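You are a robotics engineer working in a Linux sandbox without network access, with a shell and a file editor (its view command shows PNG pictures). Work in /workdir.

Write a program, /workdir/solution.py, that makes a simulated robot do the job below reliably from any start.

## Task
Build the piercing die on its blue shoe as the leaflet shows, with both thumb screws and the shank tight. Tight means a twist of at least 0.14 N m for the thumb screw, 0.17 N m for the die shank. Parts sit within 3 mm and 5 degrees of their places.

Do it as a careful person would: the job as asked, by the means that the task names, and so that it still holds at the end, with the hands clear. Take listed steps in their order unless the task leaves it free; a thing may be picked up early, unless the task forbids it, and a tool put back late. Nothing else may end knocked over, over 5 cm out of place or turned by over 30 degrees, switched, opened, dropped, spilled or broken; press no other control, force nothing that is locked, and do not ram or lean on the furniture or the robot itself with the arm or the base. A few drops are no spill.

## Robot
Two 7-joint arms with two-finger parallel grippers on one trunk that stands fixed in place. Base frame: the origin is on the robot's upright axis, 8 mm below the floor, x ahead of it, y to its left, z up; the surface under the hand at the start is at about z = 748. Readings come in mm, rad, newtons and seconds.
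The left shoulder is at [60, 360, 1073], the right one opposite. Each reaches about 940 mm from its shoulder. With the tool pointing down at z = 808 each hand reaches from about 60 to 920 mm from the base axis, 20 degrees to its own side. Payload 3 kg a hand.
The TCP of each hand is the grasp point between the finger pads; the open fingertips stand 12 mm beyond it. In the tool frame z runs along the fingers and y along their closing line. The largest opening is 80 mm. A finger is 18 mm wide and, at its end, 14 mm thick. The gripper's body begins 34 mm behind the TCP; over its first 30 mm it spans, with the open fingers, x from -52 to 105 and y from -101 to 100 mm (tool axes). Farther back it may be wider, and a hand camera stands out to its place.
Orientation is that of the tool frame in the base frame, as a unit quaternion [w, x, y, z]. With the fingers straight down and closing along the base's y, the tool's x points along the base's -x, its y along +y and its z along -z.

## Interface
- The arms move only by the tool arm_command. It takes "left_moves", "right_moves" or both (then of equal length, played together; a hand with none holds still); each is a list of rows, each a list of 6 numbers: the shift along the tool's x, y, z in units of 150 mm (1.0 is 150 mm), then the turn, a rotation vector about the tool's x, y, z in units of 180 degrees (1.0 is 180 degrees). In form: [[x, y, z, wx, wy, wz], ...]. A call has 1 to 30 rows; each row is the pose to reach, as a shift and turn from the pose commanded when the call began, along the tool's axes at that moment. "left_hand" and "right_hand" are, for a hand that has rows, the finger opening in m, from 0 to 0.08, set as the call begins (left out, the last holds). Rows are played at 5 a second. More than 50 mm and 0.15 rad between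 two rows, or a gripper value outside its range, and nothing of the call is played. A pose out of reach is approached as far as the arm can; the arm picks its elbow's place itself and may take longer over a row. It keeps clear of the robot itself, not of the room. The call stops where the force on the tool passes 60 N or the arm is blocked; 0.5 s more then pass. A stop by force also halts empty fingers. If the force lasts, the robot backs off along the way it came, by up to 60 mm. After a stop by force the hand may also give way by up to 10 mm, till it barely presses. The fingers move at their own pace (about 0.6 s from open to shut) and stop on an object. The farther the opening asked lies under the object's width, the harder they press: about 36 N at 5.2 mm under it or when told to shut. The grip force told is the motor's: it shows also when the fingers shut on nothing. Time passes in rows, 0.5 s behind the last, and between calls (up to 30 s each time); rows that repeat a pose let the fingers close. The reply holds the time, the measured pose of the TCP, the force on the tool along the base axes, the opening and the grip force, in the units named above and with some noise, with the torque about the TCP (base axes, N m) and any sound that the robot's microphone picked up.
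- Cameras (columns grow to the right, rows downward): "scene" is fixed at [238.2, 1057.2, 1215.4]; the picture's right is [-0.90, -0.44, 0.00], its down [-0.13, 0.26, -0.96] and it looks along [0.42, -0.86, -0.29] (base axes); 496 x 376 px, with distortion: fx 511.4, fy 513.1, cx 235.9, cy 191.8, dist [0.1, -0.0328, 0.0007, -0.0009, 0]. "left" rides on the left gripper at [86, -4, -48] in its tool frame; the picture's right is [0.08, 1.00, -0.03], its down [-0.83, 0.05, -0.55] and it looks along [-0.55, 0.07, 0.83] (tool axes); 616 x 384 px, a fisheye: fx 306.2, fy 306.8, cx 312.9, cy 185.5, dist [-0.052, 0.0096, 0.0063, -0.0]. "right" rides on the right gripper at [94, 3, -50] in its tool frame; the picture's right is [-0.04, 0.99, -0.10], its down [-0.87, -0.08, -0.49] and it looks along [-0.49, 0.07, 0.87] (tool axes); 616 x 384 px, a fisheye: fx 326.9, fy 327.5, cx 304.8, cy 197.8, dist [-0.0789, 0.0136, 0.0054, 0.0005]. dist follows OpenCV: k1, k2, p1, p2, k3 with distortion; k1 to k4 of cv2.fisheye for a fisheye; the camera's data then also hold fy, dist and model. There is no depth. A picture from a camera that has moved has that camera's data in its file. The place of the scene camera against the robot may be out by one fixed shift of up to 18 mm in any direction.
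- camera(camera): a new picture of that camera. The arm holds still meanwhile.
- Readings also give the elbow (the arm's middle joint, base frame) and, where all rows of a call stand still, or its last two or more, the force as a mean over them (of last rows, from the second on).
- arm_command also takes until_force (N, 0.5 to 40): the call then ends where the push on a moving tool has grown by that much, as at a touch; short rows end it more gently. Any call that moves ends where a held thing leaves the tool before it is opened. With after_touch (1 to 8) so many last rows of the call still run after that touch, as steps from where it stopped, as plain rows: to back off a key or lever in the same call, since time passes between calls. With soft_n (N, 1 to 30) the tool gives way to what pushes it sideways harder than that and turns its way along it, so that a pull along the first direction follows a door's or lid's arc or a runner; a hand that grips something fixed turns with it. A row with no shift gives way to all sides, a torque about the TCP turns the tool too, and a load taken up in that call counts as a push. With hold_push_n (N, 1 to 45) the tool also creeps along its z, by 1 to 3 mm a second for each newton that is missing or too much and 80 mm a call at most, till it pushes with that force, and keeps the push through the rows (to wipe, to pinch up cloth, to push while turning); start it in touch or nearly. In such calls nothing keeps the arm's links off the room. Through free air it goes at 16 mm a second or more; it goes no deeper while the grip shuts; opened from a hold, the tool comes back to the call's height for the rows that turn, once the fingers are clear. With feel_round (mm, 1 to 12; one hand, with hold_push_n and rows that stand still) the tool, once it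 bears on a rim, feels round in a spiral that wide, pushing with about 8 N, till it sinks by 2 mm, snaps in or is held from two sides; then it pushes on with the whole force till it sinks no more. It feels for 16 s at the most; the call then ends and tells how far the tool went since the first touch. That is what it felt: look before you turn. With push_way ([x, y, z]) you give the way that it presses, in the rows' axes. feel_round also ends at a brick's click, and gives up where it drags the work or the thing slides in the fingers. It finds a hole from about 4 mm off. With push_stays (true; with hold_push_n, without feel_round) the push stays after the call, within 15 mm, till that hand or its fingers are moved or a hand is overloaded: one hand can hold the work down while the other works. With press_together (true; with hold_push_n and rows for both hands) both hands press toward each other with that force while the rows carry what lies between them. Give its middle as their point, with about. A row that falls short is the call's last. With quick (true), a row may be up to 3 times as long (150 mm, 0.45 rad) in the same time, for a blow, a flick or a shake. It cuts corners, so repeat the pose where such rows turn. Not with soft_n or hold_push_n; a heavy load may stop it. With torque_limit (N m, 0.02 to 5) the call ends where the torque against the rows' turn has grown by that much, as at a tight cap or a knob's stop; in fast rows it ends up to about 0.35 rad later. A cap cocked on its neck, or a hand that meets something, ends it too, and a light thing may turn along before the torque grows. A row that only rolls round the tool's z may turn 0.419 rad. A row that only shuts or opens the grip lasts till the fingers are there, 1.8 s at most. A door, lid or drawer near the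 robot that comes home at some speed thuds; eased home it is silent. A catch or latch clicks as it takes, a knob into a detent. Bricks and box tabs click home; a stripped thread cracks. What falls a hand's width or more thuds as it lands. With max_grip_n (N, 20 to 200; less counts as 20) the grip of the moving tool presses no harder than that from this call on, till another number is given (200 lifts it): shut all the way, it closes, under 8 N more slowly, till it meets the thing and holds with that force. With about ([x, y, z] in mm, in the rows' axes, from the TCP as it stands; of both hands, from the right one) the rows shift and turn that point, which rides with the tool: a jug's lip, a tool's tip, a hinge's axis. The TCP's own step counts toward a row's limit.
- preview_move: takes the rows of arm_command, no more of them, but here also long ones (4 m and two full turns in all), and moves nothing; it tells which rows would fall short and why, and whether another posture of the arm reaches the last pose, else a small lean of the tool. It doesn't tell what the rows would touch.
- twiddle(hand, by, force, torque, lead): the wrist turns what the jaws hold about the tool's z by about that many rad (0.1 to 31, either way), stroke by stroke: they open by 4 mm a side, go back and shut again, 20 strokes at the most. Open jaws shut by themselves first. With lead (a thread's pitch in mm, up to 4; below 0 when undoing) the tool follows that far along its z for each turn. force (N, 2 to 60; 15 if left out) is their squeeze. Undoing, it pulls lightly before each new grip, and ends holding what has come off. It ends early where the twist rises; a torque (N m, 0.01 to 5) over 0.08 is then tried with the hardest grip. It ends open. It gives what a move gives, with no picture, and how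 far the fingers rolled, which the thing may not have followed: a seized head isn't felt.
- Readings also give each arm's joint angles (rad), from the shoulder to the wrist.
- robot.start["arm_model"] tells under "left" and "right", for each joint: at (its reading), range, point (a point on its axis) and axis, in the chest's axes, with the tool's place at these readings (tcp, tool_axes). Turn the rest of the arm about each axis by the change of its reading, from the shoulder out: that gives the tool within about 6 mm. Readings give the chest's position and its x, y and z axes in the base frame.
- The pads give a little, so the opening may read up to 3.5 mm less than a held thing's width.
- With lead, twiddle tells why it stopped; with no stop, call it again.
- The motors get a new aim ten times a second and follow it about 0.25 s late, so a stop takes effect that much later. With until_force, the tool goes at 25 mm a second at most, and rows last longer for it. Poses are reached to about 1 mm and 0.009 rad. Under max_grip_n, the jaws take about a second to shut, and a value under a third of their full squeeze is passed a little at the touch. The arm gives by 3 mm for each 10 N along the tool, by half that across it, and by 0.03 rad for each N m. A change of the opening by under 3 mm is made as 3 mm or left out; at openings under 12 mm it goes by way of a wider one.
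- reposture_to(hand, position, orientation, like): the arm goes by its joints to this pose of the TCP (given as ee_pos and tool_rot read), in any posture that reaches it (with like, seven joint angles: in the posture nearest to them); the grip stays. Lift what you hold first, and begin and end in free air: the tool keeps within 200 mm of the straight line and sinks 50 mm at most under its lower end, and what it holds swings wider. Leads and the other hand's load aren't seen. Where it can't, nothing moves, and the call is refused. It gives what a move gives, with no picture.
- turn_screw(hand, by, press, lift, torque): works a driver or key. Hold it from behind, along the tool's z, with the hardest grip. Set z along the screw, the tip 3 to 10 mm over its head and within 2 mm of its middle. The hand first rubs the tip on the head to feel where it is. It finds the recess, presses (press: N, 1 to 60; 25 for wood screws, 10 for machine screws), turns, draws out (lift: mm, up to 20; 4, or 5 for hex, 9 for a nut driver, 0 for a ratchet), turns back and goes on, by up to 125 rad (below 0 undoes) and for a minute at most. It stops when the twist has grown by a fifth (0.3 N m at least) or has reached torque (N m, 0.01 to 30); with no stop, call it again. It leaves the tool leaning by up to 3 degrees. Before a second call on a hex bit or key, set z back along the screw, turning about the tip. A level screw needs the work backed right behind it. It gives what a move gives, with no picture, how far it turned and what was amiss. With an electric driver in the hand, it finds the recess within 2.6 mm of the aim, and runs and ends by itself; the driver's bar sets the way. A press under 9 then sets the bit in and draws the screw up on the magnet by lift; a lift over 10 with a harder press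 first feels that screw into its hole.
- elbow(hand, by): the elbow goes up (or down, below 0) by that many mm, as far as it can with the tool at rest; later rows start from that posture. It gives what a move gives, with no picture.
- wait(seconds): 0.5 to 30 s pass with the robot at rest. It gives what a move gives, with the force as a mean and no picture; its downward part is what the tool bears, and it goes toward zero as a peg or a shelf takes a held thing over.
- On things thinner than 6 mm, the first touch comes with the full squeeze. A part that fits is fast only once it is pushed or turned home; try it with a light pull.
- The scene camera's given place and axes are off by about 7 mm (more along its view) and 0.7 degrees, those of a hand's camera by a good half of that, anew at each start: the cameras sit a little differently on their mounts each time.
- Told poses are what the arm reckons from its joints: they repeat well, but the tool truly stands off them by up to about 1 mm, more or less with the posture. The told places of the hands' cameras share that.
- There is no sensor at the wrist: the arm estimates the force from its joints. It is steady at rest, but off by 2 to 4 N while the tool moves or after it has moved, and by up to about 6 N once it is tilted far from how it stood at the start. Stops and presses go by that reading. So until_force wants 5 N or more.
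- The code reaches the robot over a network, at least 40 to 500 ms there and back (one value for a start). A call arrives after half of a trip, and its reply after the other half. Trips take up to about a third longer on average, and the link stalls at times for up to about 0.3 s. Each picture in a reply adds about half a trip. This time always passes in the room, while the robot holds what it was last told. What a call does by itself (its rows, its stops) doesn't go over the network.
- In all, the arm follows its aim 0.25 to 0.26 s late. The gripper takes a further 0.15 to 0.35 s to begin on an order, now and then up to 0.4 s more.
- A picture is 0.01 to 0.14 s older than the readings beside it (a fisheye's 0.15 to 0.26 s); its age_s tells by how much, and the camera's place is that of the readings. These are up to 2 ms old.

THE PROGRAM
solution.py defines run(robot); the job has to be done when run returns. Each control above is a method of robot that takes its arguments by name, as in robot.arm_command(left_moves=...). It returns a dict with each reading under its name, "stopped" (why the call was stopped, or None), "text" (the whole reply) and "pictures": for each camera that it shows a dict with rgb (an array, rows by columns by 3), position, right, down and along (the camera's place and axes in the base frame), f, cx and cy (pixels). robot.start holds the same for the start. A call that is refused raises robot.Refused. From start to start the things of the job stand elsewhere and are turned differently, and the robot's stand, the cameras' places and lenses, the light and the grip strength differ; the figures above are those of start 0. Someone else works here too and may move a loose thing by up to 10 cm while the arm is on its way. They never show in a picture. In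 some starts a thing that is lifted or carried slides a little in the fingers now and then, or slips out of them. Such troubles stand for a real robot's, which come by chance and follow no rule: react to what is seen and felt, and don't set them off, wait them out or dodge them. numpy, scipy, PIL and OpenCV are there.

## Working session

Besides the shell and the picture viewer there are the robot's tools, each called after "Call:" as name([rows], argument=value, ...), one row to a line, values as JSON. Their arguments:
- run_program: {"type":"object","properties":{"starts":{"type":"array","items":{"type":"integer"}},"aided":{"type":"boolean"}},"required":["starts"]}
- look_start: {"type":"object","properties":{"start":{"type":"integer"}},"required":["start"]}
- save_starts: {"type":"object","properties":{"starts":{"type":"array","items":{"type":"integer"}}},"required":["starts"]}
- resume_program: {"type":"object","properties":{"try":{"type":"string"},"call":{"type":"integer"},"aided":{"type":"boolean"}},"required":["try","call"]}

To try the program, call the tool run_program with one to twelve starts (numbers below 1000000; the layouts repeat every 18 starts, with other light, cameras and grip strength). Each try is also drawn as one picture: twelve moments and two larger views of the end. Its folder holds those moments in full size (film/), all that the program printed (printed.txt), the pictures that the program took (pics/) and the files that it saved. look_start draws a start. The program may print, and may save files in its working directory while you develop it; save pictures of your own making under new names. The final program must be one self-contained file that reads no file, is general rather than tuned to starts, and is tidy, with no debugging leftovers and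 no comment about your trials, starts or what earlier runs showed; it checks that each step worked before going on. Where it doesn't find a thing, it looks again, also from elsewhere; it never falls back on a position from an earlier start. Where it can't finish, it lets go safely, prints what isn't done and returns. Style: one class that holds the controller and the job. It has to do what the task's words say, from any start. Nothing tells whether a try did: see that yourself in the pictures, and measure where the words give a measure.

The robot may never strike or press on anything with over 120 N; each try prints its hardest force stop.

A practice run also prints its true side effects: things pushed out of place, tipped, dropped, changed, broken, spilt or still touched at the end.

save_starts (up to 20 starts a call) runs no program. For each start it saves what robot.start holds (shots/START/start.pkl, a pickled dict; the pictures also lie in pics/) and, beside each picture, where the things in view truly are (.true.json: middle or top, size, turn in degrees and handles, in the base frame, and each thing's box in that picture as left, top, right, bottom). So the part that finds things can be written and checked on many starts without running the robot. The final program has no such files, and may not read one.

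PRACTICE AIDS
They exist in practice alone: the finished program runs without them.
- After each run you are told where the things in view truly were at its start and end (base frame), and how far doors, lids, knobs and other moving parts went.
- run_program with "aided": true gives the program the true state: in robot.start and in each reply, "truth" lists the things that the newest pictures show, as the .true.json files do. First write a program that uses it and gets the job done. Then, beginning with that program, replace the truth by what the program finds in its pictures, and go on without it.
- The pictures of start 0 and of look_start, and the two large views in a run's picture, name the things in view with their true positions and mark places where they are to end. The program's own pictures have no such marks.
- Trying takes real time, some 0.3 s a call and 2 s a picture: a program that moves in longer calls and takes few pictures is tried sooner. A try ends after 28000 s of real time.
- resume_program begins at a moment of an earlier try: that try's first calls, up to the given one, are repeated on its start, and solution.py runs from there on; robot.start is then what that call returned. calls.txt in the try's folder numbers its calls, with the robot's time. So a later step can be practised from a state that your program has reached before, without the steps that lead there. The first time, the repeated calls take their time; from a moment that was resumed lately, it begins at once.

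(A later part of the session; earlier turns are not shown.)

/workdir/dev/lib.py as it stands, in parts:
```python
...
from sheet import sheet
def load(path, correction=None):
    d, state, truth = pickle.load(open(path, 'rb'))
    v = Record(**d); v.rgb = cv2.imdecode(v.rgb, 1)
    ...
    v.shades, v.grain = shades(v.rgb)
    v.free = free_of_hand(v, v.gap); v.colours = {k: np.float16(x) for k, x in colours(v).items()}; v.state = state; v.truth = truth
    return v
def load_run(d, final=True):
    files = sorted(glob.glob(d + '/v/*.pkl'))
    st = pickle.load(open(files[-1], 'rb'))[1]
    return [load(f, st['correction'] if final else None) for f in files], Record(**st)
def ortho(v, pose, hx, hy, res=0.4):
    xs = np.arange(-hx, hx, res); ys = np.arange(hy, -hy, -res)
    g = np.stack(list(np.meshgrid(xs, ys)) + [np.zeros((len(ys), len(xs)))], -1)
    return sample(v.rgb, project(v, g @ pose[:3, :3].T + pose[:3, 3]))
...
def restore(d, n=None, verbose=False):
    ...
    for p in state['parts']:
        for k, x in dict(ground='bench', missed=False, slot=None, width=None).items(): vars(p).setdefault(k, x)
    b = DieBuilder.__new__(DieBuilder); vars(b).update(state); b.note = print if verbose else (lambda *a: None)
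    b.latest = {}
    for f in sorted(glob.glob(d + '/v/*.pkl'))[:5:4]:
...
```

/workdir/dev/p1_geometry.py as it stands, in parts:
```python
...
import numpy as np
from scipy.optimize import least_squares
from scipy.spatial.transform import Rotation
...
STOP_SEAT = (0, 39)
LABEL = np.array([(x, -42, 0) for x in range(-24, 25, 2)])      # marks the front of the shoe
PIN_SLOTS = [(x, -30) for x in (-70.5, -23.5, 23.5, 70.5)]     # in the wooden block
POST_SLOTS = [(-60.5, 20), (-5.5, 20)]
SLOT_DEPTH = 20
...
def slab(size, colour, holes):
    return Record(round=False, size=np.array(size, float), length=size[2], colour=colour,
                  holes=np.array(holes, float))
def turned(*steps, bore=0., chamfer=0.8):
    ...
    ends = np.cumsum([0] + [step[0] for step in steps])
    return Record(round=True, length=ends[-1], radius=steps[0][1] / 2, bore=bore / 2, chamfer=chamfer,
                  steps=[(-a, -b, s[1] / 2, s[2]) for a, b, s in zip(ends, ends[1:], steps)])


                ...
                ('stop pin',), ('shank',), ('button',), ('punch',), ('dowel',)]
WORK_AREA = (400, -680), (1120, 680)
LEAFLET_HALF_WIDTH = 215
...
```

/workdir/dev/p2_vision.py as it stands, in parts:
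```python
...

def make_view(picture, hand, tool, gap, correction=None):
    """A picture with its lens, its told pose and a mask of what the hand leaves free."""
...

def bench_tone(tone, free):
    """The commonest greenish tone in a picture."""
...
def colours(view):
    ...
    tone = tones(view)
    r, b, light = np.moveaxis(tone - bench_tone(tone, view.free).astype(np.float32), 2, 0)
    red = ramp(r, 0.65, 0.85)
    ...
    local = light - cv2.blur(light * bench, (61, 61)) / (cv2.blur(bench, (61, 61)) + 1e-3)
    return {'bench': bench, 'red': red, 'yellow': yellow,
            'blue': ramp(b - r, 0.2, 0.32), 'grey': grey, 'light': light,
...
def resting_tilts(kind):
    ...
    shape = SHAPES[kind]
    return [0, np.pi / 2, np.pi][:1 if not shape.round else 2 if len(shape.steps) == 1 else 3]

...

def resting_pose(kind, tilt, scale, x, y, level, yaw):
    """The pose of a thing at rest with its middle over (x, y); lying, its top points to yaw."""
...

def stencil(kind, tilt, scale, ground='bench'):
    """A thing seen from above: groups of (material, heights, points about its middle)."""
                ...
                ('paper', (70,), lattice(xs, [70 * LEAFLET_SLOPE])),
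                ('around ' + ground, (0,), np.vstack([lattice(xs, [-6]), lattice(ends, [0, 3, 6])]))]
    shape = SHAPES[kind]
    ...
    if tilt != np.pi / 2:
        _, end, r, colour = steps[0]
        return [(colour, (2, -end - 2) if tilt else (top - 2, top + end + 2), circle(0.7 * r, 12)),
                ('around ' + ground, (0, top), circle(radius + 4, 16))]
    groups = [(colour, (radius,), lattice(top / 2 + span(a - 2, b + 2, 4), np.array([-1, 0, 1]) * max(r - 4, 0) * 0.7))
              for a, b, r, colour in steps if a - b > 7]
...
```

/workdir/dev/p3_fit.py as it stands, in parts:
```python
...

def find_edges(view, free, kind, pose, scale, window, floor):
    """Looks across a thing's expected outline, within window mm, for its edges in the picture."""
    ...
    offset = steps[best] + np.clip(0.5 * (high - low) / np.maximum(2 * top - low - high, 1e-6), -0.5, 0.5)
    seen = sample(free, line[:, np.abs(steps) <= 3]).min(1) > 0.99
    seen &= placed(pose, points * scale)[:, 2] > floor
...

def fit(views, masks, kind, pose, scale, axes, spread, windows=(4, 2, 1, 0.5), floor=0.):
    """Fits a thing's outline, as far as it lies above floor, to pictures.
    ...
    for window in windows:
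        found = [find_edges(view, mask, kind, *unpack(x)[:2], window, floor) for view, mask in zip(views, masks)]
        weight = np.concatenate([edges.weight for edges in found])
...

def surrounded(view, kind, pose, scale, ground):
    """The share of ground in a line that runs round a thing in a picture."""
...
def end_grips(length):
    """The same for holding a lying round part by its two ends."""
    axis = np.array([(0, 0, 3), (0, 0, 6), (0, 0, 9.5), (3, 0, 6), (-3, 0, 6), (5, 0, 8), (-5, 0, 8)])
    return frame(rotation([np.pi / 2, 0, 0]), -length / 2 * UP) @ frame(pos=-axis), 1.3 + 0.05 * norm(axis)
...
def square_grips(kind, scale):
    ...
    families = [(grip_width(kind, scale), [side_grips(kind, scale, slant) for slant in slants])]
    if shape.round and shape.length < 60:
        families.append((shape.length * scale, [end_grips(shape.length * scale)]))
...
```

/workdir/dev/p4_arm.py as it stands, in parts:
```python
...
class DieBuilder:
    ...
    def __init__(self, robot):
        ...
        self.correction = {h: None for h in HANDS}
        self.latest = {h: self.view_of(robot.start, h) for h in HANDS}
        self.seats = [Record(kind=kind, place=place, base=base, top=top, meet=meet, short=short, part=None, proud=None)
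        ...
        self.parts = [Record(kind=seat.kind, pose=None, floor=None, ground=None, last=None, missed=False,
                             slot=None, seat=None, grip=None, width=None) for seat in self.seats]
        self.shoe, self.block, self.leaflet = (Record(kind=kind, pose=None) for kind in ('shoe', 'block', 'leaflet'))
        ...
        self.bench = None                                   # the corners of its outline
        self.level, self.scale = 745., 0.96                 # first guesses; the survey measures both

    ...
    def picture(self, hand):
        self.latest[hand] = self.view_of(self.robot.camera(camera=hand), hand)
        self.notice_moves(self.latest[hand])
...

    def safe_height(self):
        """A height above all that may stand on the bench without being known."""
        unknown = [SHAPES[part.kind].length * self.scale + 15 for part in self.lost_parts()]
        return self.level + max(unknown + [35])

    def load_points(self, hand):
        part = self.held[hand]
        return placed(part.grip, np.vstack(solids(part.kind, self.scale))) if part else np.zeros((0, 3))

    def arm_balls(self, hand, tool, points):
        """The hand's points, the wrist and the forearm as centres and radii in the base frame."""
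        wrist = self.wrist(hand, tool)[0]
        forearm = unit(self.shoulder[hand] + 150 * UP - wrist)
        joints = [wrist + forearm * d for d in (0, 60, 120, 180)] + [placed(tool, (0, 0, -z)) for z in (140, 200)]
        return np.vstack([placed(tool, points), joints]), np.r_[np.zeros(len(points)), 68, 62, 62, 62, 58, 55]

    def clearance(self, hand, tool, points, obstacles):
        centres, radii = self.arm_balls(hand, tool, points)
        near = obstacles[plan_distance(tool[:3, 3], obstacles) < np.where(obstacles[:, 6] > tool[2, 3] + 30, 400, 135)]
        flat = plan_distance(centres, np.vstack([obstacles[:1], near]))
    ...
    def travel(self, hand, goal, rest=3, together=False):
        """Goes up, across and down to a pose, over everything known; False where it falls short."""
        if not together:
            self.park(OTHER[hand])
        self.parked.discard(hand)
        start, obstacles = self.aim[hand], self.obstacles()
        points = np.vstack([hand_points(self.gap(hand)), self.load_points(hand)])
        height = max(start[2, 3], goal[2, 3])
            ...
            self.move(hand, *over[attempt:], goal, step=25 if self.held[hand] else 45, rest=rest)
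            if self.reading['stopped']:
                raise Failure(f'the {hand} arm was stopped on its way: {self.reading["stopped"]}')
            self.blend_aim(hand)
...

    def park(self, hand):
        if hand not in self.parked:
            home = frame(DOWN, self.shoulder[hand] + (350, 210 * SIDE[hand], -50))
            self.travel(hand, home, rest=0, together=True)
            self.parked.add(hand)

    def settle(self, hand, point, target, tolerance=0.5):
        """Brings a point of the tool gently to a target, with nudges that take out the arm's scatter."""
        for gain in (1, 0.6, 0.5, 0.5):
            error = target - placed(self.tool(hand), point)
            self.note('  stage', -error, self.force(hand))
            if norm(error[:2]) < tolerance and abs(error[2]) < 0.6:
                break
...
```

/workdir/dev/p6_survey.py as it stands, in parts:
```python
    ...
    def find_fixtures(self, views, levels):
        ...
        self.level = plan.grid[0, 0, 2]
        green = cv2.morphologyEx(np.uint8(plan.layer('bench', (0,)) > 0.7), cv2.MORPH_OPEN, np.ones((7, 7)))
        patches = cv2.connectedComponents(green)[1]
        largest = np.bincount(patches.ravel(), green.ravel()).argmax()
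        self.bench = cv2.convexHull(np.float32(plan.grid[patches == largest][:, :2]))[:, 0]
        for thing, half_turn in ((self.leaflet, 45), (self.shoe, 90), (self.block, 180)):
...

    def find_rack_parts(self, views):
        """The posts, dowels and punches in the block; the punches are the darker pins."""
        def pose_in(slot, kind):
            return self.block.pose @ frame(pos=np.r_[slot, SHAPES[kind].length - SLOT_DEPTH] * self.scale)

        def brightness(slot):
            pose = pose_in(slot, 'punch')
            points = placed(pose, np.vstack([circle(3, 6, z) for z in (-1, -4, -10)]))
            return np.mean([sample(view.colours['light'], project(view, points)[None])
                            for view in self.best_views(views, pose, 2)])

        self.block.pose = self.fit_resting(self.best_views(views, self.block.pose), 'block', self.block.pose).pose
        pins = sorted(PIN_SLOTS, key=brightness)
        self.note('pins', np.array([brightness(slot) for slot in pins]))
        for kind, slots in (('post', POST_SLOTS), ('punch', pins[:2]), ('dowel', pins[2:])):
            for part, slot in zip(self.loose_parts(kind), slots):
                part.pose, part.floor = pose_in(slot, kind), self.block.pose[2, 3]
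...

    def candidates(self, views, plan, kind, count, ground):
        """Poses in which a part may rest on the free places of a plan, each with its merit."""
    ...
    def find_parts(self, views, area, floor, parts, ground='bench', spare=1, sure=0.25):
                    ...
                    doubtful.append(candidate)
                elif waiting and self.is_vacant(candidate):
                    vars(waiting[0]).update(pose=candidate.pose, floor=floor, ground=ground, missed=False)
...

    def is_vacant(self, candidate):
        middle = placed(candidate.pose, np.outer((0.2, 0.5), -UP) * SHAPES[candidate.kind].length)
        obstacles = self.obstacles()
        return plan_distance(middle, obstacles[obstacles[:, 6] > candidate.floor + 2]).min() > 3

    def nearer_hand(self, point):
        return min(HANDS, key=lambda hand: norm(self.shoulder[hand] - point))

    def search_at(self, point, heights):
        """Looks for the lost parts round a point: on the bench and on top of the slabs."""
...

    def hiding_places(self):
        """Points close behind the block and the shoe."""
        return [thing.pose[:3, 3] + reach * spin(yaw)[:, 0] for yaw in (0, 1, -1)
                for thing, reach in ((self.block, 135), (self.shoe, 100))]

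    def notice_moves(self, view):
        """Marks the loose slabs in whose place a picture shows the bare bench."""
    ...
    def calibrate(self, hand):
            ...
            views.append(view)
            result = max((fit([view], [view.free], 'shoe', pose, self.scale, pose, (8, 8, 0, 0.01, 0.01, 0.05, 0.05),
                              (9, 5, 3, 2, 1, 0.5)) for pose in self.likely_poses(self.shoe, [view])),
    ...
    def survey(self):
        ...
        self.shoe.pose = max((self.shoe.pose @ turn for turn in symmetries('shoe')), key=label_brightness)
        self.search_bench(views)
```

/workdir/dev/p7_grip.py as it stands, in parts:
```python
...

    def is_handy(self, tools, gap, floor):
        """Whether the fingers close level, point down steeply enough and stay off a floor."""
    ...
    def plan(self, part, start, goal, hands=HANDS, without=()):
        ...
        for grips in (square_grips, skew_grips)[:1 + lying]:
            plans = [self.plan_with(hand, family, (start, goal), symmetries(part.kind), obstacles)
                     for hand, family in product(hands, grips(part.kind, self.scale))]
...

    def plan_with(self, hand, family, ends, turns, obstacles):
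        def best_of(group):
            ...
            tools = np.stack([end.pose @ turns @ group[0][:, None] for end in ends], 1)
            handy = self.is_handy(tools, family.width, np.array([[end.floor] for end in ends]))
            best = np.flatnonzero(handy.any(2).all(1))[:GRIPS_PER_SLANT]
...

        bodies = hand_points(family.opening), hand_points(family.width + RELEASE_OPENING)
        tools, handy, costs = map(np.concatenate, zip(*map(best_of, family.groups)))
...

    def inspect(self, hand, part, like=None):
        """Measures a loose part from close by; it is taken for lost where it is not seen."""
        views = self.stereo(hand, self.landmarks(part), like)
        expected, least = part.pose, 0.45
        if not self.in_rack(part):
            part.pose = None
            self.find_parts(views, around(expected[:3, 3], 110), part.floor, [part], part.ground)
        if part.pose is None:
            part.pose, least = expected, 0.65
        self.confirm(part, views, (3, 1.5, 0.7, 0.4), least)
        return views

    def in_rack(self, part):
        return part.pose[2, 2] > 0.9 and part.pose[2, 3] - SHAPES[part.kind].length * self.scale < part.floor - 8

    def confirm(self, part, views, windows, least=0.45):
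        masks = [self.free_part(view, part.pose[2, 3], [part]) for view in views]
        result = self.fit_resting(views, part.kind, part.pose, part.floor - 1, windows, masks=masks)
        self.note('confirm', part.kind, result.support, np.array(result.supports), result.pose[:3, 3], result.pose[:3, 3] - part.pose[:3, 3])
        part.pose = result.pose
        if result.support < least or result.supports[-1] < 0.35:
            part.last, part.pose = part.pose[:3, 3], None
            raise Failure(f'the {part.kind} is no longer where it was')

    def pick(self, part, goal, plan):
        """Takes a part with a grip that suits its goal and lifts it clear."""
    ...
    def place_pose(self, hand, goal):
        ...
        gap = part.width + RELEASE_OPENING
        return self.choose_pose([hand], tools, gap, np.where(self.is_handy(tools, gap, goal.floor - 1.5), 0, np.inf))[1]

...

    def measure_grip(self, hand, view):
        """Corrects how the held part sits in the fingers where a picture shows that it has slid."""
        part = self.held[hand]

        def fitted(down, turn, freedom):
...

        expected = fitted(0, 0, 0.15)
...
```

```bash
cd /workdir; cp -r dev tmp/dev_022; cat > tmp/e1.py <<'E'
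exec(open('/workdir/tmp/ed.py').read())
# ---- p1
sub('p1',"LABEL = np.array([(x, -42, 0) for x in range(-24, 25, 2)])      # marks the front of the shoe","LABEL = np.array([(x, y, 0) for x in range(-26, 27, 2) for y in (-47, -42, -37)])     # at the shoe's front")
sub('p1',"POST_SLOTS = [(-60.5, 20), (-5.5, 20)]","SLOTS = {'dowel': PIN_SLOTS, 'punch': PIN_SLOTS, 'post': [(-60.5, 20), (-5.5, 20)]}")
sub('p1',"""    return Record(round=True, length=ends[-1], radius=steps[0][1] / 2, bore=bore / 2, chamfer=chamfer,
                  steps=""","""    return Record(round=True, length=ends[-1], radius=steps[0][1] / 2, bore=bore / 2, chamfer=chamfer,
                  colour=steps[0][2], plain=len(steps) == 1,
                  steps=""")
sub('p1',"return Record(round=False, size","return Record(round=False, plain=False, size")
put('make_view','''
def make_view(picture, hand, tool, gap, correction, green):
    """A picture with its lens, its told pose and a mask of what the hand leaves free."""
    axes = np.array([picture['right'], picture['down'], picture['along']], float).T
    told = frame(Rotation.from_matrix(axes).as_matrix(), picture['position'])
    view = Record(hand=hand, tool=tool, gap=gap, told=told, camera=told, rgb=picture['rgb'],
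                  dist=np.array(picture['dist']), focal=np.array([picture['f'], picture['fy']]),
                  centre=np.array([picture['cx'], picture['cy']]))
    if correction is not None:
        view.camera = calibrated(view, correction)
    view.free = free_of_hand(view, gap)
    view.shades, view.grain = shades(view.rgb)
    view.green = bench_green(view) if green is None else green
    view.colours = {material: np.float16(likeness) for material, likeness in colours(view).items()}
    return view
''')
# ---- p2
put('bench_tone','''
def bench_green(view):
    """The tone that the bench has in a camera, from a picture that shows much of it."""
    pixels = project(view, lattice(range(620, 930, 6), range(-520, 520, 6), [BENCH_LEVEL]))[None]
    values = sample(tones(view), pixels)[sample(view.free, pixels) > 0.99]
    green = (values[:, 0] + values[:, 1] < -0.12) & (np.abs(values[:, 0] - values[:, 1]) < 0.38)
    return np.median(values[green] if green.mean() > 0.3 else values, axis=0)


def bench_tone(view, tone):
    """The commonest tone of a picture near its camera's green."""
    values, middle = tone[::4, ::4][view.free[::4, ::4] > 0], view.green
    for _ in range(4):
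        weight = np.exp(-norm((values - middle) / (0.07, 0.07, 0.6)) ** 2)
        middle = (weight @ values + 100 * view.green) / (weight.sum() + 100)
    return middle
''')
sub('p1',"WORK_AREA = ","BENCH_LEVEL = 745.              # roughly\nWORK_AREA = ")
sub('p2',"bench_tone(tone, view.free)","bench_tone(view, tone)")
sub('p2',"return {'bench': bench, 'red'","return {'bench': bench, 'ground': bench, 'red'")
sub('p2',"2 if len(shape.steps) == 1 else 3]","2 if shape.plain else 3]")
s=open('dev/p2_vision.py').read().replace("'around ' + ground","'around ground'").replace("def stencil(kind, tilt, scale, ground='bench')","def stencil(kind, tilt, scale)"); open('dev/p2_vision.py','w').write(s)
sub('p2',"""        _, end, r, colour = steps[0]
        return [(colour, (2, -end - 2) if tilt else (top - 2, top + end + 2), circle(0.7 * r, 12)),
                ('around ground', (0, top), circle(radius + 4, 16))]""","""        _, end, r, colour = steps[0]
        heights = (2, -end - 2) if tilt else (top + end + 2, top - 2)
        mirrors = colour == 'steel' and not tilt        # upright steel shows the ground in its flank
        return [(colour, heights[mirrors:], circle(0.7 * r, 12)), ('around ground', (0, top), circle(radius + 4, 16))]""")
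put('propped','''
def propped(kind, pose, scale, floor, obstacles):
    """A lying thing's pose, lifted and tipped so that it bears on a floor and on the prisms under it."""
    shape = SHAPES[kind]
    middle = placed(pose, -shape.length * scale / 2 * UP)
    if shape.round:
        underside = np.vstack([placed(pose, np.outer(span(a, b, 3), UP) * scale) - r * scale * UP
                               for a, b, r, _ in shape.steps])
    else:
        underside = placed(pose, lattice(*(span(-side / 2, side / 2, 4) for side in shape.size[:2]), [-shape.length]) * scale)
    under = np.where(plan_distance(underside, obstacles) < -1.5, obstacles[:, 6], floor).max(1)
    ways = unit(pose[:3, [2] if shape.round else [0, 1]].T * (1, 1, 0))
    levers = np.c_[np.ones(len(under)), (underside - middle) @ ways.T]
    lift, *slopes = linprog(np.eye(1 + len(ways))[0], -levers, underside[:, 2] - under,
                            bounds=[(None, None)] + [(-0.7, 0.7)] * len(ways)).x
    return frame(rotation(np.cross(slopes @ ways, UP)), middle + lift * UP) @ shifted(pose, -middle)


def tilted(kind, pose, scale, turn):
    """A pose turned about the thing's middle, by a rotation vector in its own axes."""
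    middle = -SHAPES[kind].length * scale / 2 * UP
    return pose @ frame(rotation(turn), middle) @ frame(pos=-middle)
''',after='resting_pose')
sub('p1',"import least_squares","import least_squares, linprog")
# ---- p3
put('surrounded','''
def coverage(view, kind, pose, scale, floor=0.):
    """In a picture, the share of a thing's own colour within its outline, and that of ground round it."""
    def share(region, material):
        return ((region * view.free * view.colours[material]).sum() + 5) / ((region * view.free).sum() + 10)

    masks = np.ones((3, *view.free.shape), np.float32)
    for solid, (mask, margin) in product(solids(kind, scale), zip(masks, (0, 3, 6))):
        blank_out(mask, project(view, np.maximum(placed(pose, solid), (-np.inf, -np.inf, floor))), margin)
    return share(1 - masks[0], SHAPES[kind].colour), share(masks[1] - masks[2], 'ground')
''')
sub('p3',"(5, 0, 8), (-5, 0, 8)])","(5, 0, 8), (-5, 0, 8),\n                     (7.5, 0, 9.5), (-7.5, 0, 9.5)])")
sub('p3',"shape.round and shape.length < 60","shape.round and shape.length < 66")
# ---- p4
sub('p4',"self.latest = {h: self.view_of(robot.start, h) for h in HANDS}","self.latest = {h: self.view_of(robot.start, h, None) for h in HANDS}")
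sub('p4',"""slot=None, seat=None""","seat=None")
sub('p4',"self.level, self.scale = 745., 0.96                 #","self.level, self.scale = BENCH_LEVEL, 0.96          #")
put('view_of','''
    def view_of(self, reply, hand, green):
        return make_view(reply['pictures'][hand], hand, self.tool(hand), self.gap(hand), self.correction[hand], green)
''')
sub('p4',"self.robot.camera(camera=hand), hand)","self.robot.camera(camera=hand), hand, self.latest[hand].green)")
put('safe_height','''
    def safe_height(self):
        """A height above all that may be there without being known; what has fallen may lie on other things."""
        def top(part):
            shape = SHAPES[part.kind]
            if part.last is None:
                return self.level + shape.length
            return shape.length + max(thing.pose[2, 3] + 15 * (not shape.round) for thing in self.bearers([part]))

        return max([self.level + 20, *map(top, self.lost_parts())]) + 15

    def bearers(self, parts):
        """What parts can come to rest on: any of them on a slab, and a slab also on pins and posts."""
        flat = not all(SHAPES[part.kind].round for part in parts)
        return [thing for thing in (self.shoe, self.block, *self.parts)
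                if thing.pose is not None and (flat or not SHAPES[thing.kind].round)]
''')
sub('p4',"near = obstacles[plan_distance(tool[:3, 3], obstacles) < np.where(obstacles[:, 6] > tool[2, 3] + 30, 400, 135)]",
"""under_arm = (centres[-6:, 2] - radii[-6:]).min() - 25
        near = obstacles[plan_distance(tool[:3, 3], obstacles) < np.where(obstacles[:, 6] > under_arm, 450, 150)]""")
sub('p4',"""        if not together:
            self.park(OTHER[hand])
""","""        if not together:
            self.park(OTHER[hand])
            if self.held[hand] is None and abs(self.reading[hand + '_joint angles'][0]) > 1.7:
                self.park(hand)
""")
sub('p4',"""            if self.reading['stopped']:
                raise Failure(f'the {hand} arm was stopped on its way: {self.reading["stopped"]}')""","""            if self.reading['stopped'] or 'leant on' in self.reading['text'] or norm(self.force(hand)) > 22:
                raise Failure(f'the {hand} arm met something on its way')""")
put('park','''
    def park(self, hand):
        """Takes an arm out of the way; there its elbow is raised again if it has swung down."""
        if hand not in self.parked:
            home = frame(DOWN, self.shoulder[hand] + (350, 210 * SIDE[hand], -50))
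            self.travel(hand, home, rest=0, together=True)
            self.parked.add(hand)
            if self.reading[hand + '_elbow'][2] < self.shoulder[hand][2] + 0.88 * UPPER_ARM:
                self.note('ELBOW', hand, np.array(self.reading[hand + '_joint angles']))
                self.reading = self.robot.elbow(hand=hand, by=300)
                self.aim[hand], self.aim_age[hand], self.unreached[hand] = self.tool(hand), 1, []
''')
# ---- p5
put('bare','''
    def bare(self, views, height, ground, without=()):
        """Views in which only what lies unknown on a ground stands out."""
        def one(view):
            free, colours = self.free_part(view, height, without), dict(view.colours)
            if height < self.shoe.pose[2, 3] + 2:
                blank_out(free, project(view, placed(self.shoe.pose, LABEL * self.scale)), 4)
            colours['ground'] = np.max([colours[name] for name in ('bench', *ground)], axis=0)
            colours['yellow'] = colours['yellow'] * (1 - colours['wood'] * ('wood' in ground))
            return Record(**{**vars(view), 'free': free, 'colours': colours})

        return [one(view) for view in views]
''',after='free_part')
# ---- p6
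sub('p6',"""        green = cv2.morphologyEx(np.uint8(plan.layer('bench', (0,)) > 0.7), cv2.MORPH_OPEN, np.ones((7, 7)))
        patches = cv2.connectedComponents(green)[1]
        largest = np.bincount(patches.ravel(), green.ravel()).argmax()
        self.bench = cv2.convexHull(np.float32(plan.grid[patches == largest][:, :2]))[:, 0]""",
"""        green = (plan.layer('bench', (0,)) > 0.7) & (plan.grid[..., 0] < 880)    # farther back, gaps do not show
        green = cv2.morphologyEx(np.uint8(green), cv2.MORPH_OPEN, np.ones((7, 7)))
        patches = cv2.connectedComponents(green)[1]
        front = plan.grid[patches == np.bincount(patches.ravel(), green.ravel()).argmax()][:, :2]
        self.bench = cv2.convexHull(np.float32([*front, *(front + (240, 0))]))[:, 0]""")
put('fit_resting','''
    def fit_resting(self, views, kind, pose, floor=0., windows=(4, 2, 1), level=True):
        """Fits a thing that rests level, or else askew. Long lying parts have vague edges, so their colour counts too."""
        spread = (3, 3, 0.7, 0, 0, 0.06, 0) if level else (3, 3, 3, 0.1, 0.1, 0.06, 0)
        axes = frame(pos=placed(pose, -SHAPES[kind].length / 2 * UP))
        result = fit(views, kind, pose, self.scale, axes, spread, windows, floor)
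        if SHAPES[kind].plain and SHAPES[kind].length > 30 and abs(pose[2, 2]) < 0.7:
            shown = [np.prod(coverage(view, kind, result.pose, self.scale)) for view in views]
            result.support, result.supports = max(result.support, min(shown)), np.maximum(result.supports, shown)
        return result

    def fit_upright(self, views, kind, pose, floor, reach):
        """Fits a part that stands in a hole or on its pins, up to reach higher than a pose."""
        poses = [shifted(pose, height * UP) for height in range(0, reach, 3)]
        return max((fit(views, kind, pose, self.scale, pose, (0.7, 0.7, 1.5, 0, 0, 0.01, 0), (2, 1, 0.6), floor - 1)
                    for pose in poses), key=lambda result: result.support)

    def slot_pose(self, slot, kind):
        return self.block.pose @ frame(pos=np.r_[slot, SHAPES[kind].length - SLOT_DEPTH] * self.scale)
''')
put('find_rack_parts','''
    def find_rack_parts(self, views):
        """The posts, dowels and punches in the block; the punches are the darker pins."""
        def brightness(slot):
            pose = self.slot_pose(slot, 'punch')
            points = placed(pose, np.vstack([circle(3, 6, z) for z in (-1, -4, -10)]))
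            return np.mean([sample(view.colours['light'], project(view, points)[None])
                            for view in self.best_views(views, pose, 2)])

        self.block.pose = self.fit_resting(self.best_views(views, self.block.pose), 'block', self.block.pose).pose
        pins = sorted(PIN_SLOTS, key=brightness)
        self.note('pins', np.array([brightness(slot) for slot in pins]))
        for kind, slots in (('post', SLOTS['post']), ('punch', pins[:2]), ('dowel', pins[2:])):
            for part, slot in zip(self.loose_parts(kind), slots):
                part.pose, part.floor, part.ground = self.slot_pose(slot, kind), self.block.pose[2, 3], ['wood']
''')
put('candidates','''
    def resting_fit(self, views, kind, tilt, x, y, floor, yaw):
        """The best fit of a part that rests near a place: flat, tipped on its thin end or propped on other things."""
        lying = tilt == np.pi / 2
        poses = [resting_pose(kind, t, self.scale, x, y, floor, yaw) for t in {tilt, tipped_tilt(kind) if lying else tilt}]
        result = max((self.fit_resting(views, kind, pose) for pose in poses), key=lambda result: result.support)
        result.floor, obstacles = floor, self.obstacles()
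        if any(part.last is not None for part in self.lost_parts()) and (lying or not SHAPES[kind].round):
            pose = propped(kind, result.pose, self.scale, self.level, obstacles[obstacles[:, 6] < floor + 45])
            askew = self.fit_resting(views, kind, pose, windows=(6, 4, 2, 1), level=False)
            if askew.support > result.support + 0.15:
                askew.floor = floor + placed(askew.pose - result.pose, -SHAPES[kind].length / 2 * UP)[2]
                return askew
        return result

    def on_surface(self, views, surface, kind, count):
        """Poses in which a part may rest on the free places of a surface, each with its merit."""
        views, plan, found = self.bare(views, surface.floor, surface.ground), surface.plan, []
        allowed = self.inland(plan.grid) > 3
        for prism in self.obstacles():
            allowed &= prism[6] < surface.floor + 2 or plan_distance(plan.grid, [prism])[..., 0] > 3
        if surface.thing:
            outside = plan_distance(plan.grid, prisms(surface.thing.kind, surface.thing.pose, self.scale)).min(-1)
            allowed &= outside < (2 if SHAPES[kind].round else SHAPES[kind].size[0] / 2)
        for tilt in resting_tilts(kind):
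            yaws = range(0, 180, 3) if not SHAPES[kind].round else range(0, 360, 6) if tilt == np.pi / 2 else [0]
            for score, x, y, yaw in matches(plan, stencil(kind, tilt, self.scale), np.radians(yaws), count, allowed):
                best = self.best_views(views, resting_pose(kind, tilt, self.scale, x, y, surface.floor, yaw), 2)
                result = self.resting_fit(best, kind, tilt, x, y, surface.floor, yaw)
                alone = max(coverage(view, kind, result.pose, self.scale)[1] for view in best)
                shown = ramp(max(edges.share for edges in result.edges), 0.3, 0.7)
                merit = score ** 0.3 * alone * shown * ramp(result.support, 0.25, 1) * (1 - tilt / 10)
                found.append(Record(merit=merit, kind=kind, pose=result.pose, floor=result.floor, ground=surface.ground,
                                    seat=None))
                self.note('cand', kind, round(tilt), score, result.support, x, y, result.floor - self.level, alone, shown, merit)
        return found

    def in_holes(self, views, kind):
        """The same for a part that has dropped into a slot of the block or onto one of its seats."""
        places = [(self.slot_pose(slot, kind), self.block, None) for slot in SLOTS.get(kind, ())]
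        places += [(self.seat_pose(seat), self.base_of(seat), seat) for seat in self.open_seats() if seat.kind == kind]
        found = []
        for pose, base, seat in places:
            floor, ground = base.pose[2, 3], [SHAPES[base.kind].colour]
            best = self.bare(self.best_views(views, pose, 2), pose[2, 3], ground)
            results = [(self.fit_upright(best, kind, pose, floor, 22), seat)]
            for way in circle(0.8, 8) if kind == 'button' else ():      # it can lie cocked in the mouth of its hole
                cocked = tilted(kind, shifted(pose, SHAPES[kind].length / 2 * UP), self.scale, way)
                results.append((self.fit_resting(best, kind, cocked, floor, (3, 1.5, 0.7), level=False), None))
            for result, seat in results:
                own = max(coverage(view, kind, result.pose, self.scale, floor)[0] for view in best)
                merit = ramp(result.support, 0.45, 1) * (SHAPES[kind].colour == 'steel' or ramp(own, 0.3, 0.6))
                found.append(Record(merit=merit, kind=kind, pose=result.pose, floor=floor, ground=ground, seat=seat))
                self.note('cand', kind, 'hole', result.support, result.pose[:3, 3], result.pose[2, 2], own, merit)
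        return found
''')
put('find_parts','''
    def find_parts(self, views, surfaces, parts, spare=1, sure=0.25):
        """Searches surfaces for those parts whose place is not known; gives the doubtful candidates."""
        doubtful = []
        for surface in surfaces:
            cell = 2. if surface.area is WORK_AREA else 1.5
            surface.plan = plan_view(self.bare(views, surface.floor, surface.ground), *surface.area, surface.floor, cell)
        for kinds in SEARCH_ORDER:
            missing, found = [part for part in parts if part.kind in kinds and part.pose is None], []
            for kind in {part.kind for part in missing}:
                for surface in surfaces:
                    found += self.on_surface(views, surface, kind, len(missing) + spare)
                if len(surfaces) > 1 and any(part.last is not None for part in missing):
                    found += self.in_holes(views, kind)
            for candidate in sorted(found, key=lambda candidate: -candidate.merit):
                waiting = [part for part in missing if part.kind == candidate.kind and part.pose is None]
                if candidate.merit < sure:
                    doubtful.append(candidate)
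                elif waiting and self.is_vacant(candidate):
                    self.adopt(waiting[0], candidate)
        return sorted(doubtful, key=lambda candidate: -candidate.merit)

    def adopt(self, part, candidate):
        vars(part).update(pose=candidate.pose, floor=candidate.floor, ground=candidate.ground, missed=False)
        self.note('found', candidate.kind, candidate.merit, candidate.pose[:3, 3], candidate.pose[2, 2].round(1), round(candidate.floor - self.level), 'IN SEAT' * bool(candidate.seat))
        if candidate.seat:
            self.occupy(candidate.seat, part)
            candidate.seat.proud = candidate.pose[2, 3] - part.pose[2, 3]
''')
put('is_vacant','''
    def is_vacant(self, candidate):
        if candidate.seat:
            return candidate.seat.part is None
        middle = placed(candidate.pose, np.outer((0.2, 0.5), -UP) * SHAPES[candidate.kind].length)
        heights = middle[:, 2:] if abs(candidate.pose[2, 2]) < 0.99 else candidate.floor + 2
        obstacles = self.obstacles()
        return not np.any((plan_distance(middle, obstacles) < 3) & (obstacles[:, 6] > heights))
''')
put('search_at','''
    def surfaces(self, point, reach):
        """The level places round a point on which the lost parts may rest."""
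        found = [Record(area=around(point, reach), floor=self.level, ground=[], thing=None)]
        for thing in self.bearers([part for part in self.lost_parts() if part.last is not None]):
            if norm(thing.pose[:2, 3] - point[:2]) < (100 if SHAPES[thing.kind].round else reach + 60):
                ground = ['blue', 'wood' if SHAPES[thing.kind].round else SHAPES[thing.kind].colour]
                found.append(Record(area=around(thing.pose[:3, 3], 160), floor=thing.pose[2, 3], ground=ground, thing=thing))
        return found

    def search_at(self, point, heights=(140, 170, 200, 240, 280)):
        """Looks for the lost parts round a point: on the bench, on top of things and in their holes."""
        with suppress(Failure):
            views = self.stereo(self.nearer_hand(point), circle(35, 8) + (*point[:2], self.level + 15), heights=heights)
            self.find_parts(views, self.surfaces(point, 170), self.parts, sure=0.3)
''')
put('search_slot','')
put('hiding_places','''
    def hiding_places(self):
        """The block, the shoe and points close behind them."""
        return [thing.pose[:3, 3] + reach * way for way in (0, *spin(np.array([0, 1, -1]))[..., 0])
                for thing, reach in ((self.block, 135), (self.shoe, 100))]
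''')
put('search_bench','''
    def search_bench(self, views, sure):
        """Finds the lost parts in pictures of the whole bench, with a close look where in doubt."""
        whole = Record(area=WORK_AREA, floor=self.level, ground=[], thing=None)
        visited = [np.zeros(3)]
        for candidate in self.find_parts(views, [whole], self.parts, 3, sure):
            wanted = any(part.kind == candidate.kind for part in self.lost_parts()) and self.is_vacant(candidate)
            if wanted and len(visited) < 9 and norm(np.array(visited) - candidate.pose[:3, 3]).min() > 50:
                visited.append(placed(candidate.pose, -SHAPES[candidate.kind].length / 2 * UP))
                self.note('visit', candidate.kind, candidate.merit, visited[-1])
                self.search_at(visited[-1])
''')
sub('p6',"        self.search_bench(views)\n","        self.search_bench(views, 0.33)\n")
sub('p6',"fit([view], [view.free], 'shoe'","fit([view], 'shoe'")
sub('p3',"def fit(views, masks, kind","def fit(views, kind")
sub('p3',"[find_edges(view, mask, kind, *unpack(x)[:2], window, floor) for view, mask in zip(views, masks)]","[find_edges(view, kind, *unpack(x)[:2], window, floor) for view in views]")
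sub('p3',"def find_edges(view, free, kind","def find_edges(view, kind"); sub('p3',"seen = sample(free, line","seen = sample(view.free, line")
# ---- p7
put('is_handy','''
    def is_handy(self, kind, tools, gap, floor):
        """Whether the fingers close about level, point down steeply enough and stay off a floor."""
        return ((np.abs(tools[..., 2, 1]) < (0.1 if SHAPES[kind].round else 0.6)) & (tools[..., 2, 2] < -0.58)
                & (self.fingertip_height(tools, gap) > floor + 1))
''')
sub('p7',"self.plan_with(hand, family, (start, goal), symmetries(part.kind), obstacles)","self.plan_with(hand, part.kind, family, (start, goal), obstacles)")
sub('p7',"def plan_with(self, hand, family, ends, turns, obstacles)","def plan_with(self, hand, kind, family, ends, obstacles)")
sub('p7',"self.is_handy(tools, family.width","self.is_handy(kind, tools, family.width")
sub('p7',"        bodies = hand_points(family.opening)","        turns = symmetries(kind)\n        bodies = hand_points(family.opening)")
sub('p7',"""        return self.choose_pose([hand], tools, gap, np.where(self.is_handy(tools, gap, goal.floor - 1.5), 0, np.inf))[1]""","""        handy = self.is_handy(part.kind, tools, gap, goal.floor - 1.5)
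        return self.choose_pose([hand], tools, gap, np.where(handy, 0, np.inf))[1]""")
put('inspect','''
    def inspect(self, hand, part, like=None):
        """Measures a loose part from close by; it is taken for lost where it is not seen."""
        views = self.stereo(hand, self.landmarks(part), like)
        expected, least = part.pose, 0.45
        if not self.is_sunk(part):
            part.pose = None
            here = Record(area=around(expected[:3, 3], 130), floor=part.floor, ground=part.ground, thing=None)
            self.find_parts(views, [here], [part])
        if part.pose is None:
            part.pose, least = expected, 0.65
        if SHAPES[part.kind].plain and part.pose[:3, 2] @ expected[:3, 2] < -0.5:
            part.pose = tilted(part.kind, part.pose, self.scale, (np.pi, 0, 0))
        self.confirm(part, views, (3, 1.5, 0.7, 0.4), least)
        return views

    def is_sunk(self, part):
        """Whether a part stands in a hole."""
        return placed(part.pose, np.vstack(solids(part.kind, self.scale)))[:, 2].min() < part.floor - 5
''')
put('in_rack','''
    def in_rack(self, part):
        return part.pose[2, 2] > 0.99 and self.is_sunk(part)
''')
put('confirm','''
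    def confirm(self, part, views, windows, least=0.45):
        views = self.bare(views, self.landmarks(part)[:, 2].max(), part.ground, [part])
        result = self.fit_resting(views, part.kind, part.pose, part.floor - 1, windows)
        self.note('confirm', part.kind, result.support, np.array(result.supports), result.pose[:3, 3], result.pose[:3, 3] - part.pose[:3, 3])
        part.pose = result.pose
        if result.support < least or result.supports[-1] < 0.35:
            part.last, part.pose = part.pose[:3, 3], None
            raise Failure(f'the {part.kind} is no longer where it was')
''')
put('measure_grip','''
    def measure_grip(self, hand, view):
        """Corrects how the held part sits in the fingers, by the least slide that explains a picture."""
        part = self.held[hand]
        view = Record(**{**vars(view), 'free': np.ones_like(view.free)})

        def fitted(down, turn, freedom):
            pose = shifted(view.tool @ frame(rotation([0, turn, 0])) @ part.grip, -down * UP)
            spread = np.array([2 * freedom, 0.4, 2 * freedom, 0.003, 0.06 * freedom, 0.005, 0])
            result = fit([view], part.kind, pose, self.scale, view.tool, spread, (1.5, 0.7, 0.4))
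            result.merit = result.support - 0.015 * abs(down) - 0.6 * abs(turn)
            return result

        expected = fitted(0, 0, 0.15)
        slid = max((fitted(down, turn, 1) for down, turn in product((0, 3, 6, -3), (0, 0.1, -0.1, 0.2, -0.2))),
                   key=lambda result: result.merit)
        self.note('in hand', part.kind, expected.support, slid.support, (np.linalg.inv(view.tool) @ slid.pose)[:3, 3] - part.grip[:3, 3], np.degrees(rotvec(view.tool[:3, :3].T @ slid.pose[:3, :3] @ part.grip[:3, :3].T))[1])
        if slid.merit > max(expected.support + 0.25, 0.55):
            part.grip = np.linalg.inv(view.tool) @ slid.pose
''')
# ---- p8
sub('p8',"spot.pose, spot.floor, 'bench'","spot.pose, self.level, []")
sub('p8',"""        for spot in self.free_spots(part) + self.free_spots(part, tilts=[0]):
""","""        spots = self.free_spots(part) + self.free_spots(part, tilts=[0])
        for spot in spots + [Record(pose=spot.pose, floor=spot.floor - 10) for spot in spots]:
""")
sub('p8',"""                with suppress(Failure):
                    hand, step = push()
""","""                with suppress(Failure):
                    self.note('push', push.func.__name__, push.args[1:3])
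                    hand, step = push()
""")
# ---- p9
sub('p9',"""        masks = [self.free_part(view, slab.pose[2, 3]) for view in views]
""","""        views = [Record(**{**vars(view), 'free': self.free_part(view, slab.pose[2, 3])}) for view in views]
""")
sub('p9',"0, windows, masks=masks)","0, windows)")
sub('p9',"        part.seat, seat.part, part.pose = seat, part, self.seat_pose(seat)\n","        self.occupy(seat, part)\n")
put('open_seats','''
    def open_seats(self):
        """The empty seats of the leaflet's present step."""
        empty = [seat for seat in self.seats if seat.part is None]
        return [seat for seat in empty if seat.kind == empty[0].kind]

    def occupy(self, seat, part):
        part.seat, seat.part, part.pose = seat, part, self.seat_pose(seat)

    def vacate(self, seat, pose):
        """Counts a seat's part as loose again, at a pose or else as lost."""
        part, base = seat.part, self.base_of(seat)
        part.last, part.pose, part.seat, seat.part = part.pose[:3, 3], pose, None, None
        part.floor, part.ground = base.pose[2, 3], ['blue', SHAPES[base.kind].colour]
''',after='goal_of')
put('seen_proud','''
    def seen_proud(self, seat, views):
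        """How high pictures show a part over its seat, and how well they show it there."""
        part, floor = seat.part, self.base_of(seat).pose[2, 3]
        result = self.fit_upright(self.bare(views, part.pose[2, 3], [], [part]), part.kind, part.pose, floor, seat.short + 10)
        return result.pose[2, 3] - part.pose[2, 3], result.support
''')
sub('p9',"            part.last, part.pose, part.seat, seat.part = part.pose[:3, 3], None, None, None\n","            self.vacate(seat, None)\n")
sub('p9',"""        self.withdraw(hand)
        if proud > 2.5:
""","""        self.withdraw(hand)
        if proud > max(6, seat.proud - 1):      # it is jammed, and is best taken out and set in anew
            self.vacate(seat, shifted(seat.part.pose, proud * UP))
        seat.proud = proud
        if proud > 2.5:
""")
put('choose_part','''
    def choose_part(self, seat):
        """The handiest part for a seat, and its plan; one that has fallen goes first."""
        def cost(plan):
            return plan.cost if plan else np.inf

        def ease(pose):
            lying = Record(pose=pose, floor=part.floor)
            return cost(self.plan(part, lying, self.goal_of(seat))), cost(self.plan(part, lying, lying))

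        parts = self.loose_parts(seat.kind)
        parts = [part for part in parts if part.last is not None and part.floor > self.level + 2] or parts
        for part in parts:
            if SHAPES[part.kind].plain and abs(part.pose[2, 2]) < 0.5:      # either end may be its top
                part.pose = min((part.pose, tilted(part.kind, part.pose, self.scale, (np.pi, 0, 0))), key=ease)
        return min(((part, self.plan(part, part, self.goal_of(seat))) for part in parts), key=lambda option: cost(option[1]))
''',after='check_seat')
s=open('dev/p9_job.py').read()
a=s.index("    def choose_part"); b=s.index("    # ------------------------------------------------------------------------ the job"); c=s.index("    def fill")
s=s[:a]+s[b:c]+s[a:b]+s[c:]; open('dev/p9_job.py','w').write(s)
sub('p9',"""            options = [(self.plan(part, part, goal), part) for part in self.loose_parts(seat.kind)]
            plan, part = min(options, key=lambda option: option[0].cost if option[0] else np.inf)
""","""            part, plan = self.choose_part(seat)
""")
put('find_lost','''
    def find_lost(self):
        """Searches for the parts whose place is not known: where they were last, then everywhere."""
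        def search(points, **wishes):
            for point in points:
                if self.lost_parts():
                    self.search_at(point, **wishes)

        for part in self.loose_parts():
            if part.missed and part.pose is not None:
                self.note('MISSED', part.kind)
                part.last, part.pose = part.pose[:3, 3], None
        search([part.last for part in self.lost_parts() if part.last is not None], heights=(170, 200, 240, 280))
        for aside in (70, -70, 0):
            if self.lost_parts():
                self.search_bench(self.overview(aside), 0.6)
            search(self.hiding_places() if aside > 0 else ())
        if self.lost_parts():
            raise Failure(f'the {self.lost_parts()[0].kind} is not found')
''')
# ---- lib
sub('/workdir/dev/lib.py',"    v.free = free_of_hand(v, v.gap); v.colours","""    v.free = free_of_hand(v, v.gap)
    if not hasattr(v, 'green'):
        key = os.path.dirname(path), v.hand
        if key not in _G:
            for f in sorted(glob.glob(key[0] + '/*.pkl'))[2::4]:
                w = Record(**pickle.load(open(f, 'rb'))[0])
                if w.hand == v.hand: w.rgb = cv2.imdecode(w.rgb, 1); w.free = free_of_hand(w, w.gap); _G[key] = bench_green(w); break
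        v.green = _G[key]
    v.colours""")
sub('/workdir/dev/lib.py',"def load(path","_G = {}\ndef load(path")
sub('/workdir/dev/lib.py',"vars(p).setdefault(k, x)\n","vars(p).setdefault(k, x)\n        if not isinstance(p.ground, list): p.ground = ['wood'] if p.ground is None else [] if p.ground == 'bench' else [p.ground]\n")
E
python tmp/e1.py && ./build.sh t_job.py && grep -n "surrounded\|masks=\|POST_SLOTS\|\.slot\b" dev/p*.py; cat tmp/t11.py; cat tmp/ins.py
```

```text
2120 solution.py
exec(open('/workdir/dev/lib.py').read())
import time,resource
for d in sys.argv[1:]:
    fs=sorted(glob.glob(d+'/v/*.pkl')); cs=sorted(glob.glob(d+'/c/*.pkl'))
    b=restore(d); t0=time.time()
    views=[load(f,b.correction) for f in fs[:8]]
    T=truths(views+[Record(truth=pickle.load(open(f,'rb'))[2]) for f in fs[8:20]])
    log=[]; b.note=lambda *a: log.append(a)
    for p in b.parts:
        if p.kind not in('post','dowel','punch'): p.pose=None
    doubt=b.find_parts(views,WORK_AREA,b.level,b.parts,spare=3,sure=0.33)
    def err(kind,pose):
        c=placed(pose,(0,0,-SHAPES[kind].length*b.scale/2)); return min([norm(t['centre']-c) for t in T if NAMES[t['name']]==kind]+[999])
    bad=[(p.kind,None if p.pose is None else (round(err(p.kind,p.pose)),p.pose[:3,3].round())) for p in b.parts if p.pose is None or err(p.kind,p.pose)>5]
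    print(d[-12:],round(time.time()-t0),'low',[(a[1],round(float(a[2]),2)) for a in log if a[0]=='found' and a[2]<0.45],'BAD',bad,[(c.kind,round(float(c.merit),2),round(err(c.kind,c.pose))) for c in doubt if any(c.kind==k for k,_ in bad)][:3],resource.getrusage(0).ru_maxrss//1000,flush=True)
import sys,re,collections
st=collections.defaultdict(list)
for d in sys.argv[1:]:
    cur=None
    for l in open(d+'/log.txt'):
        m=re.search(r'\[(\d+) .*\] touch (.*) left (\S+) of (\S+)',l)
        if m: cur=[d[-3:]+':'+m[1],'.' if float(m[3])<float(m[4])-3 else '']; st[m[2]].append(cur)
        elif cur and '] wrung' in l: cur[1]+='w'
        elif cur and '] felt' in l: cur[1]+='F'
        elif cur and '] pressed' in l: cur[1]+='p'
for k,v in st.items(): print(k,dict(collections.Counter(b for a,b in v if 'F' not in b)),*[a+b for a,b in v if 'F' in b])
```

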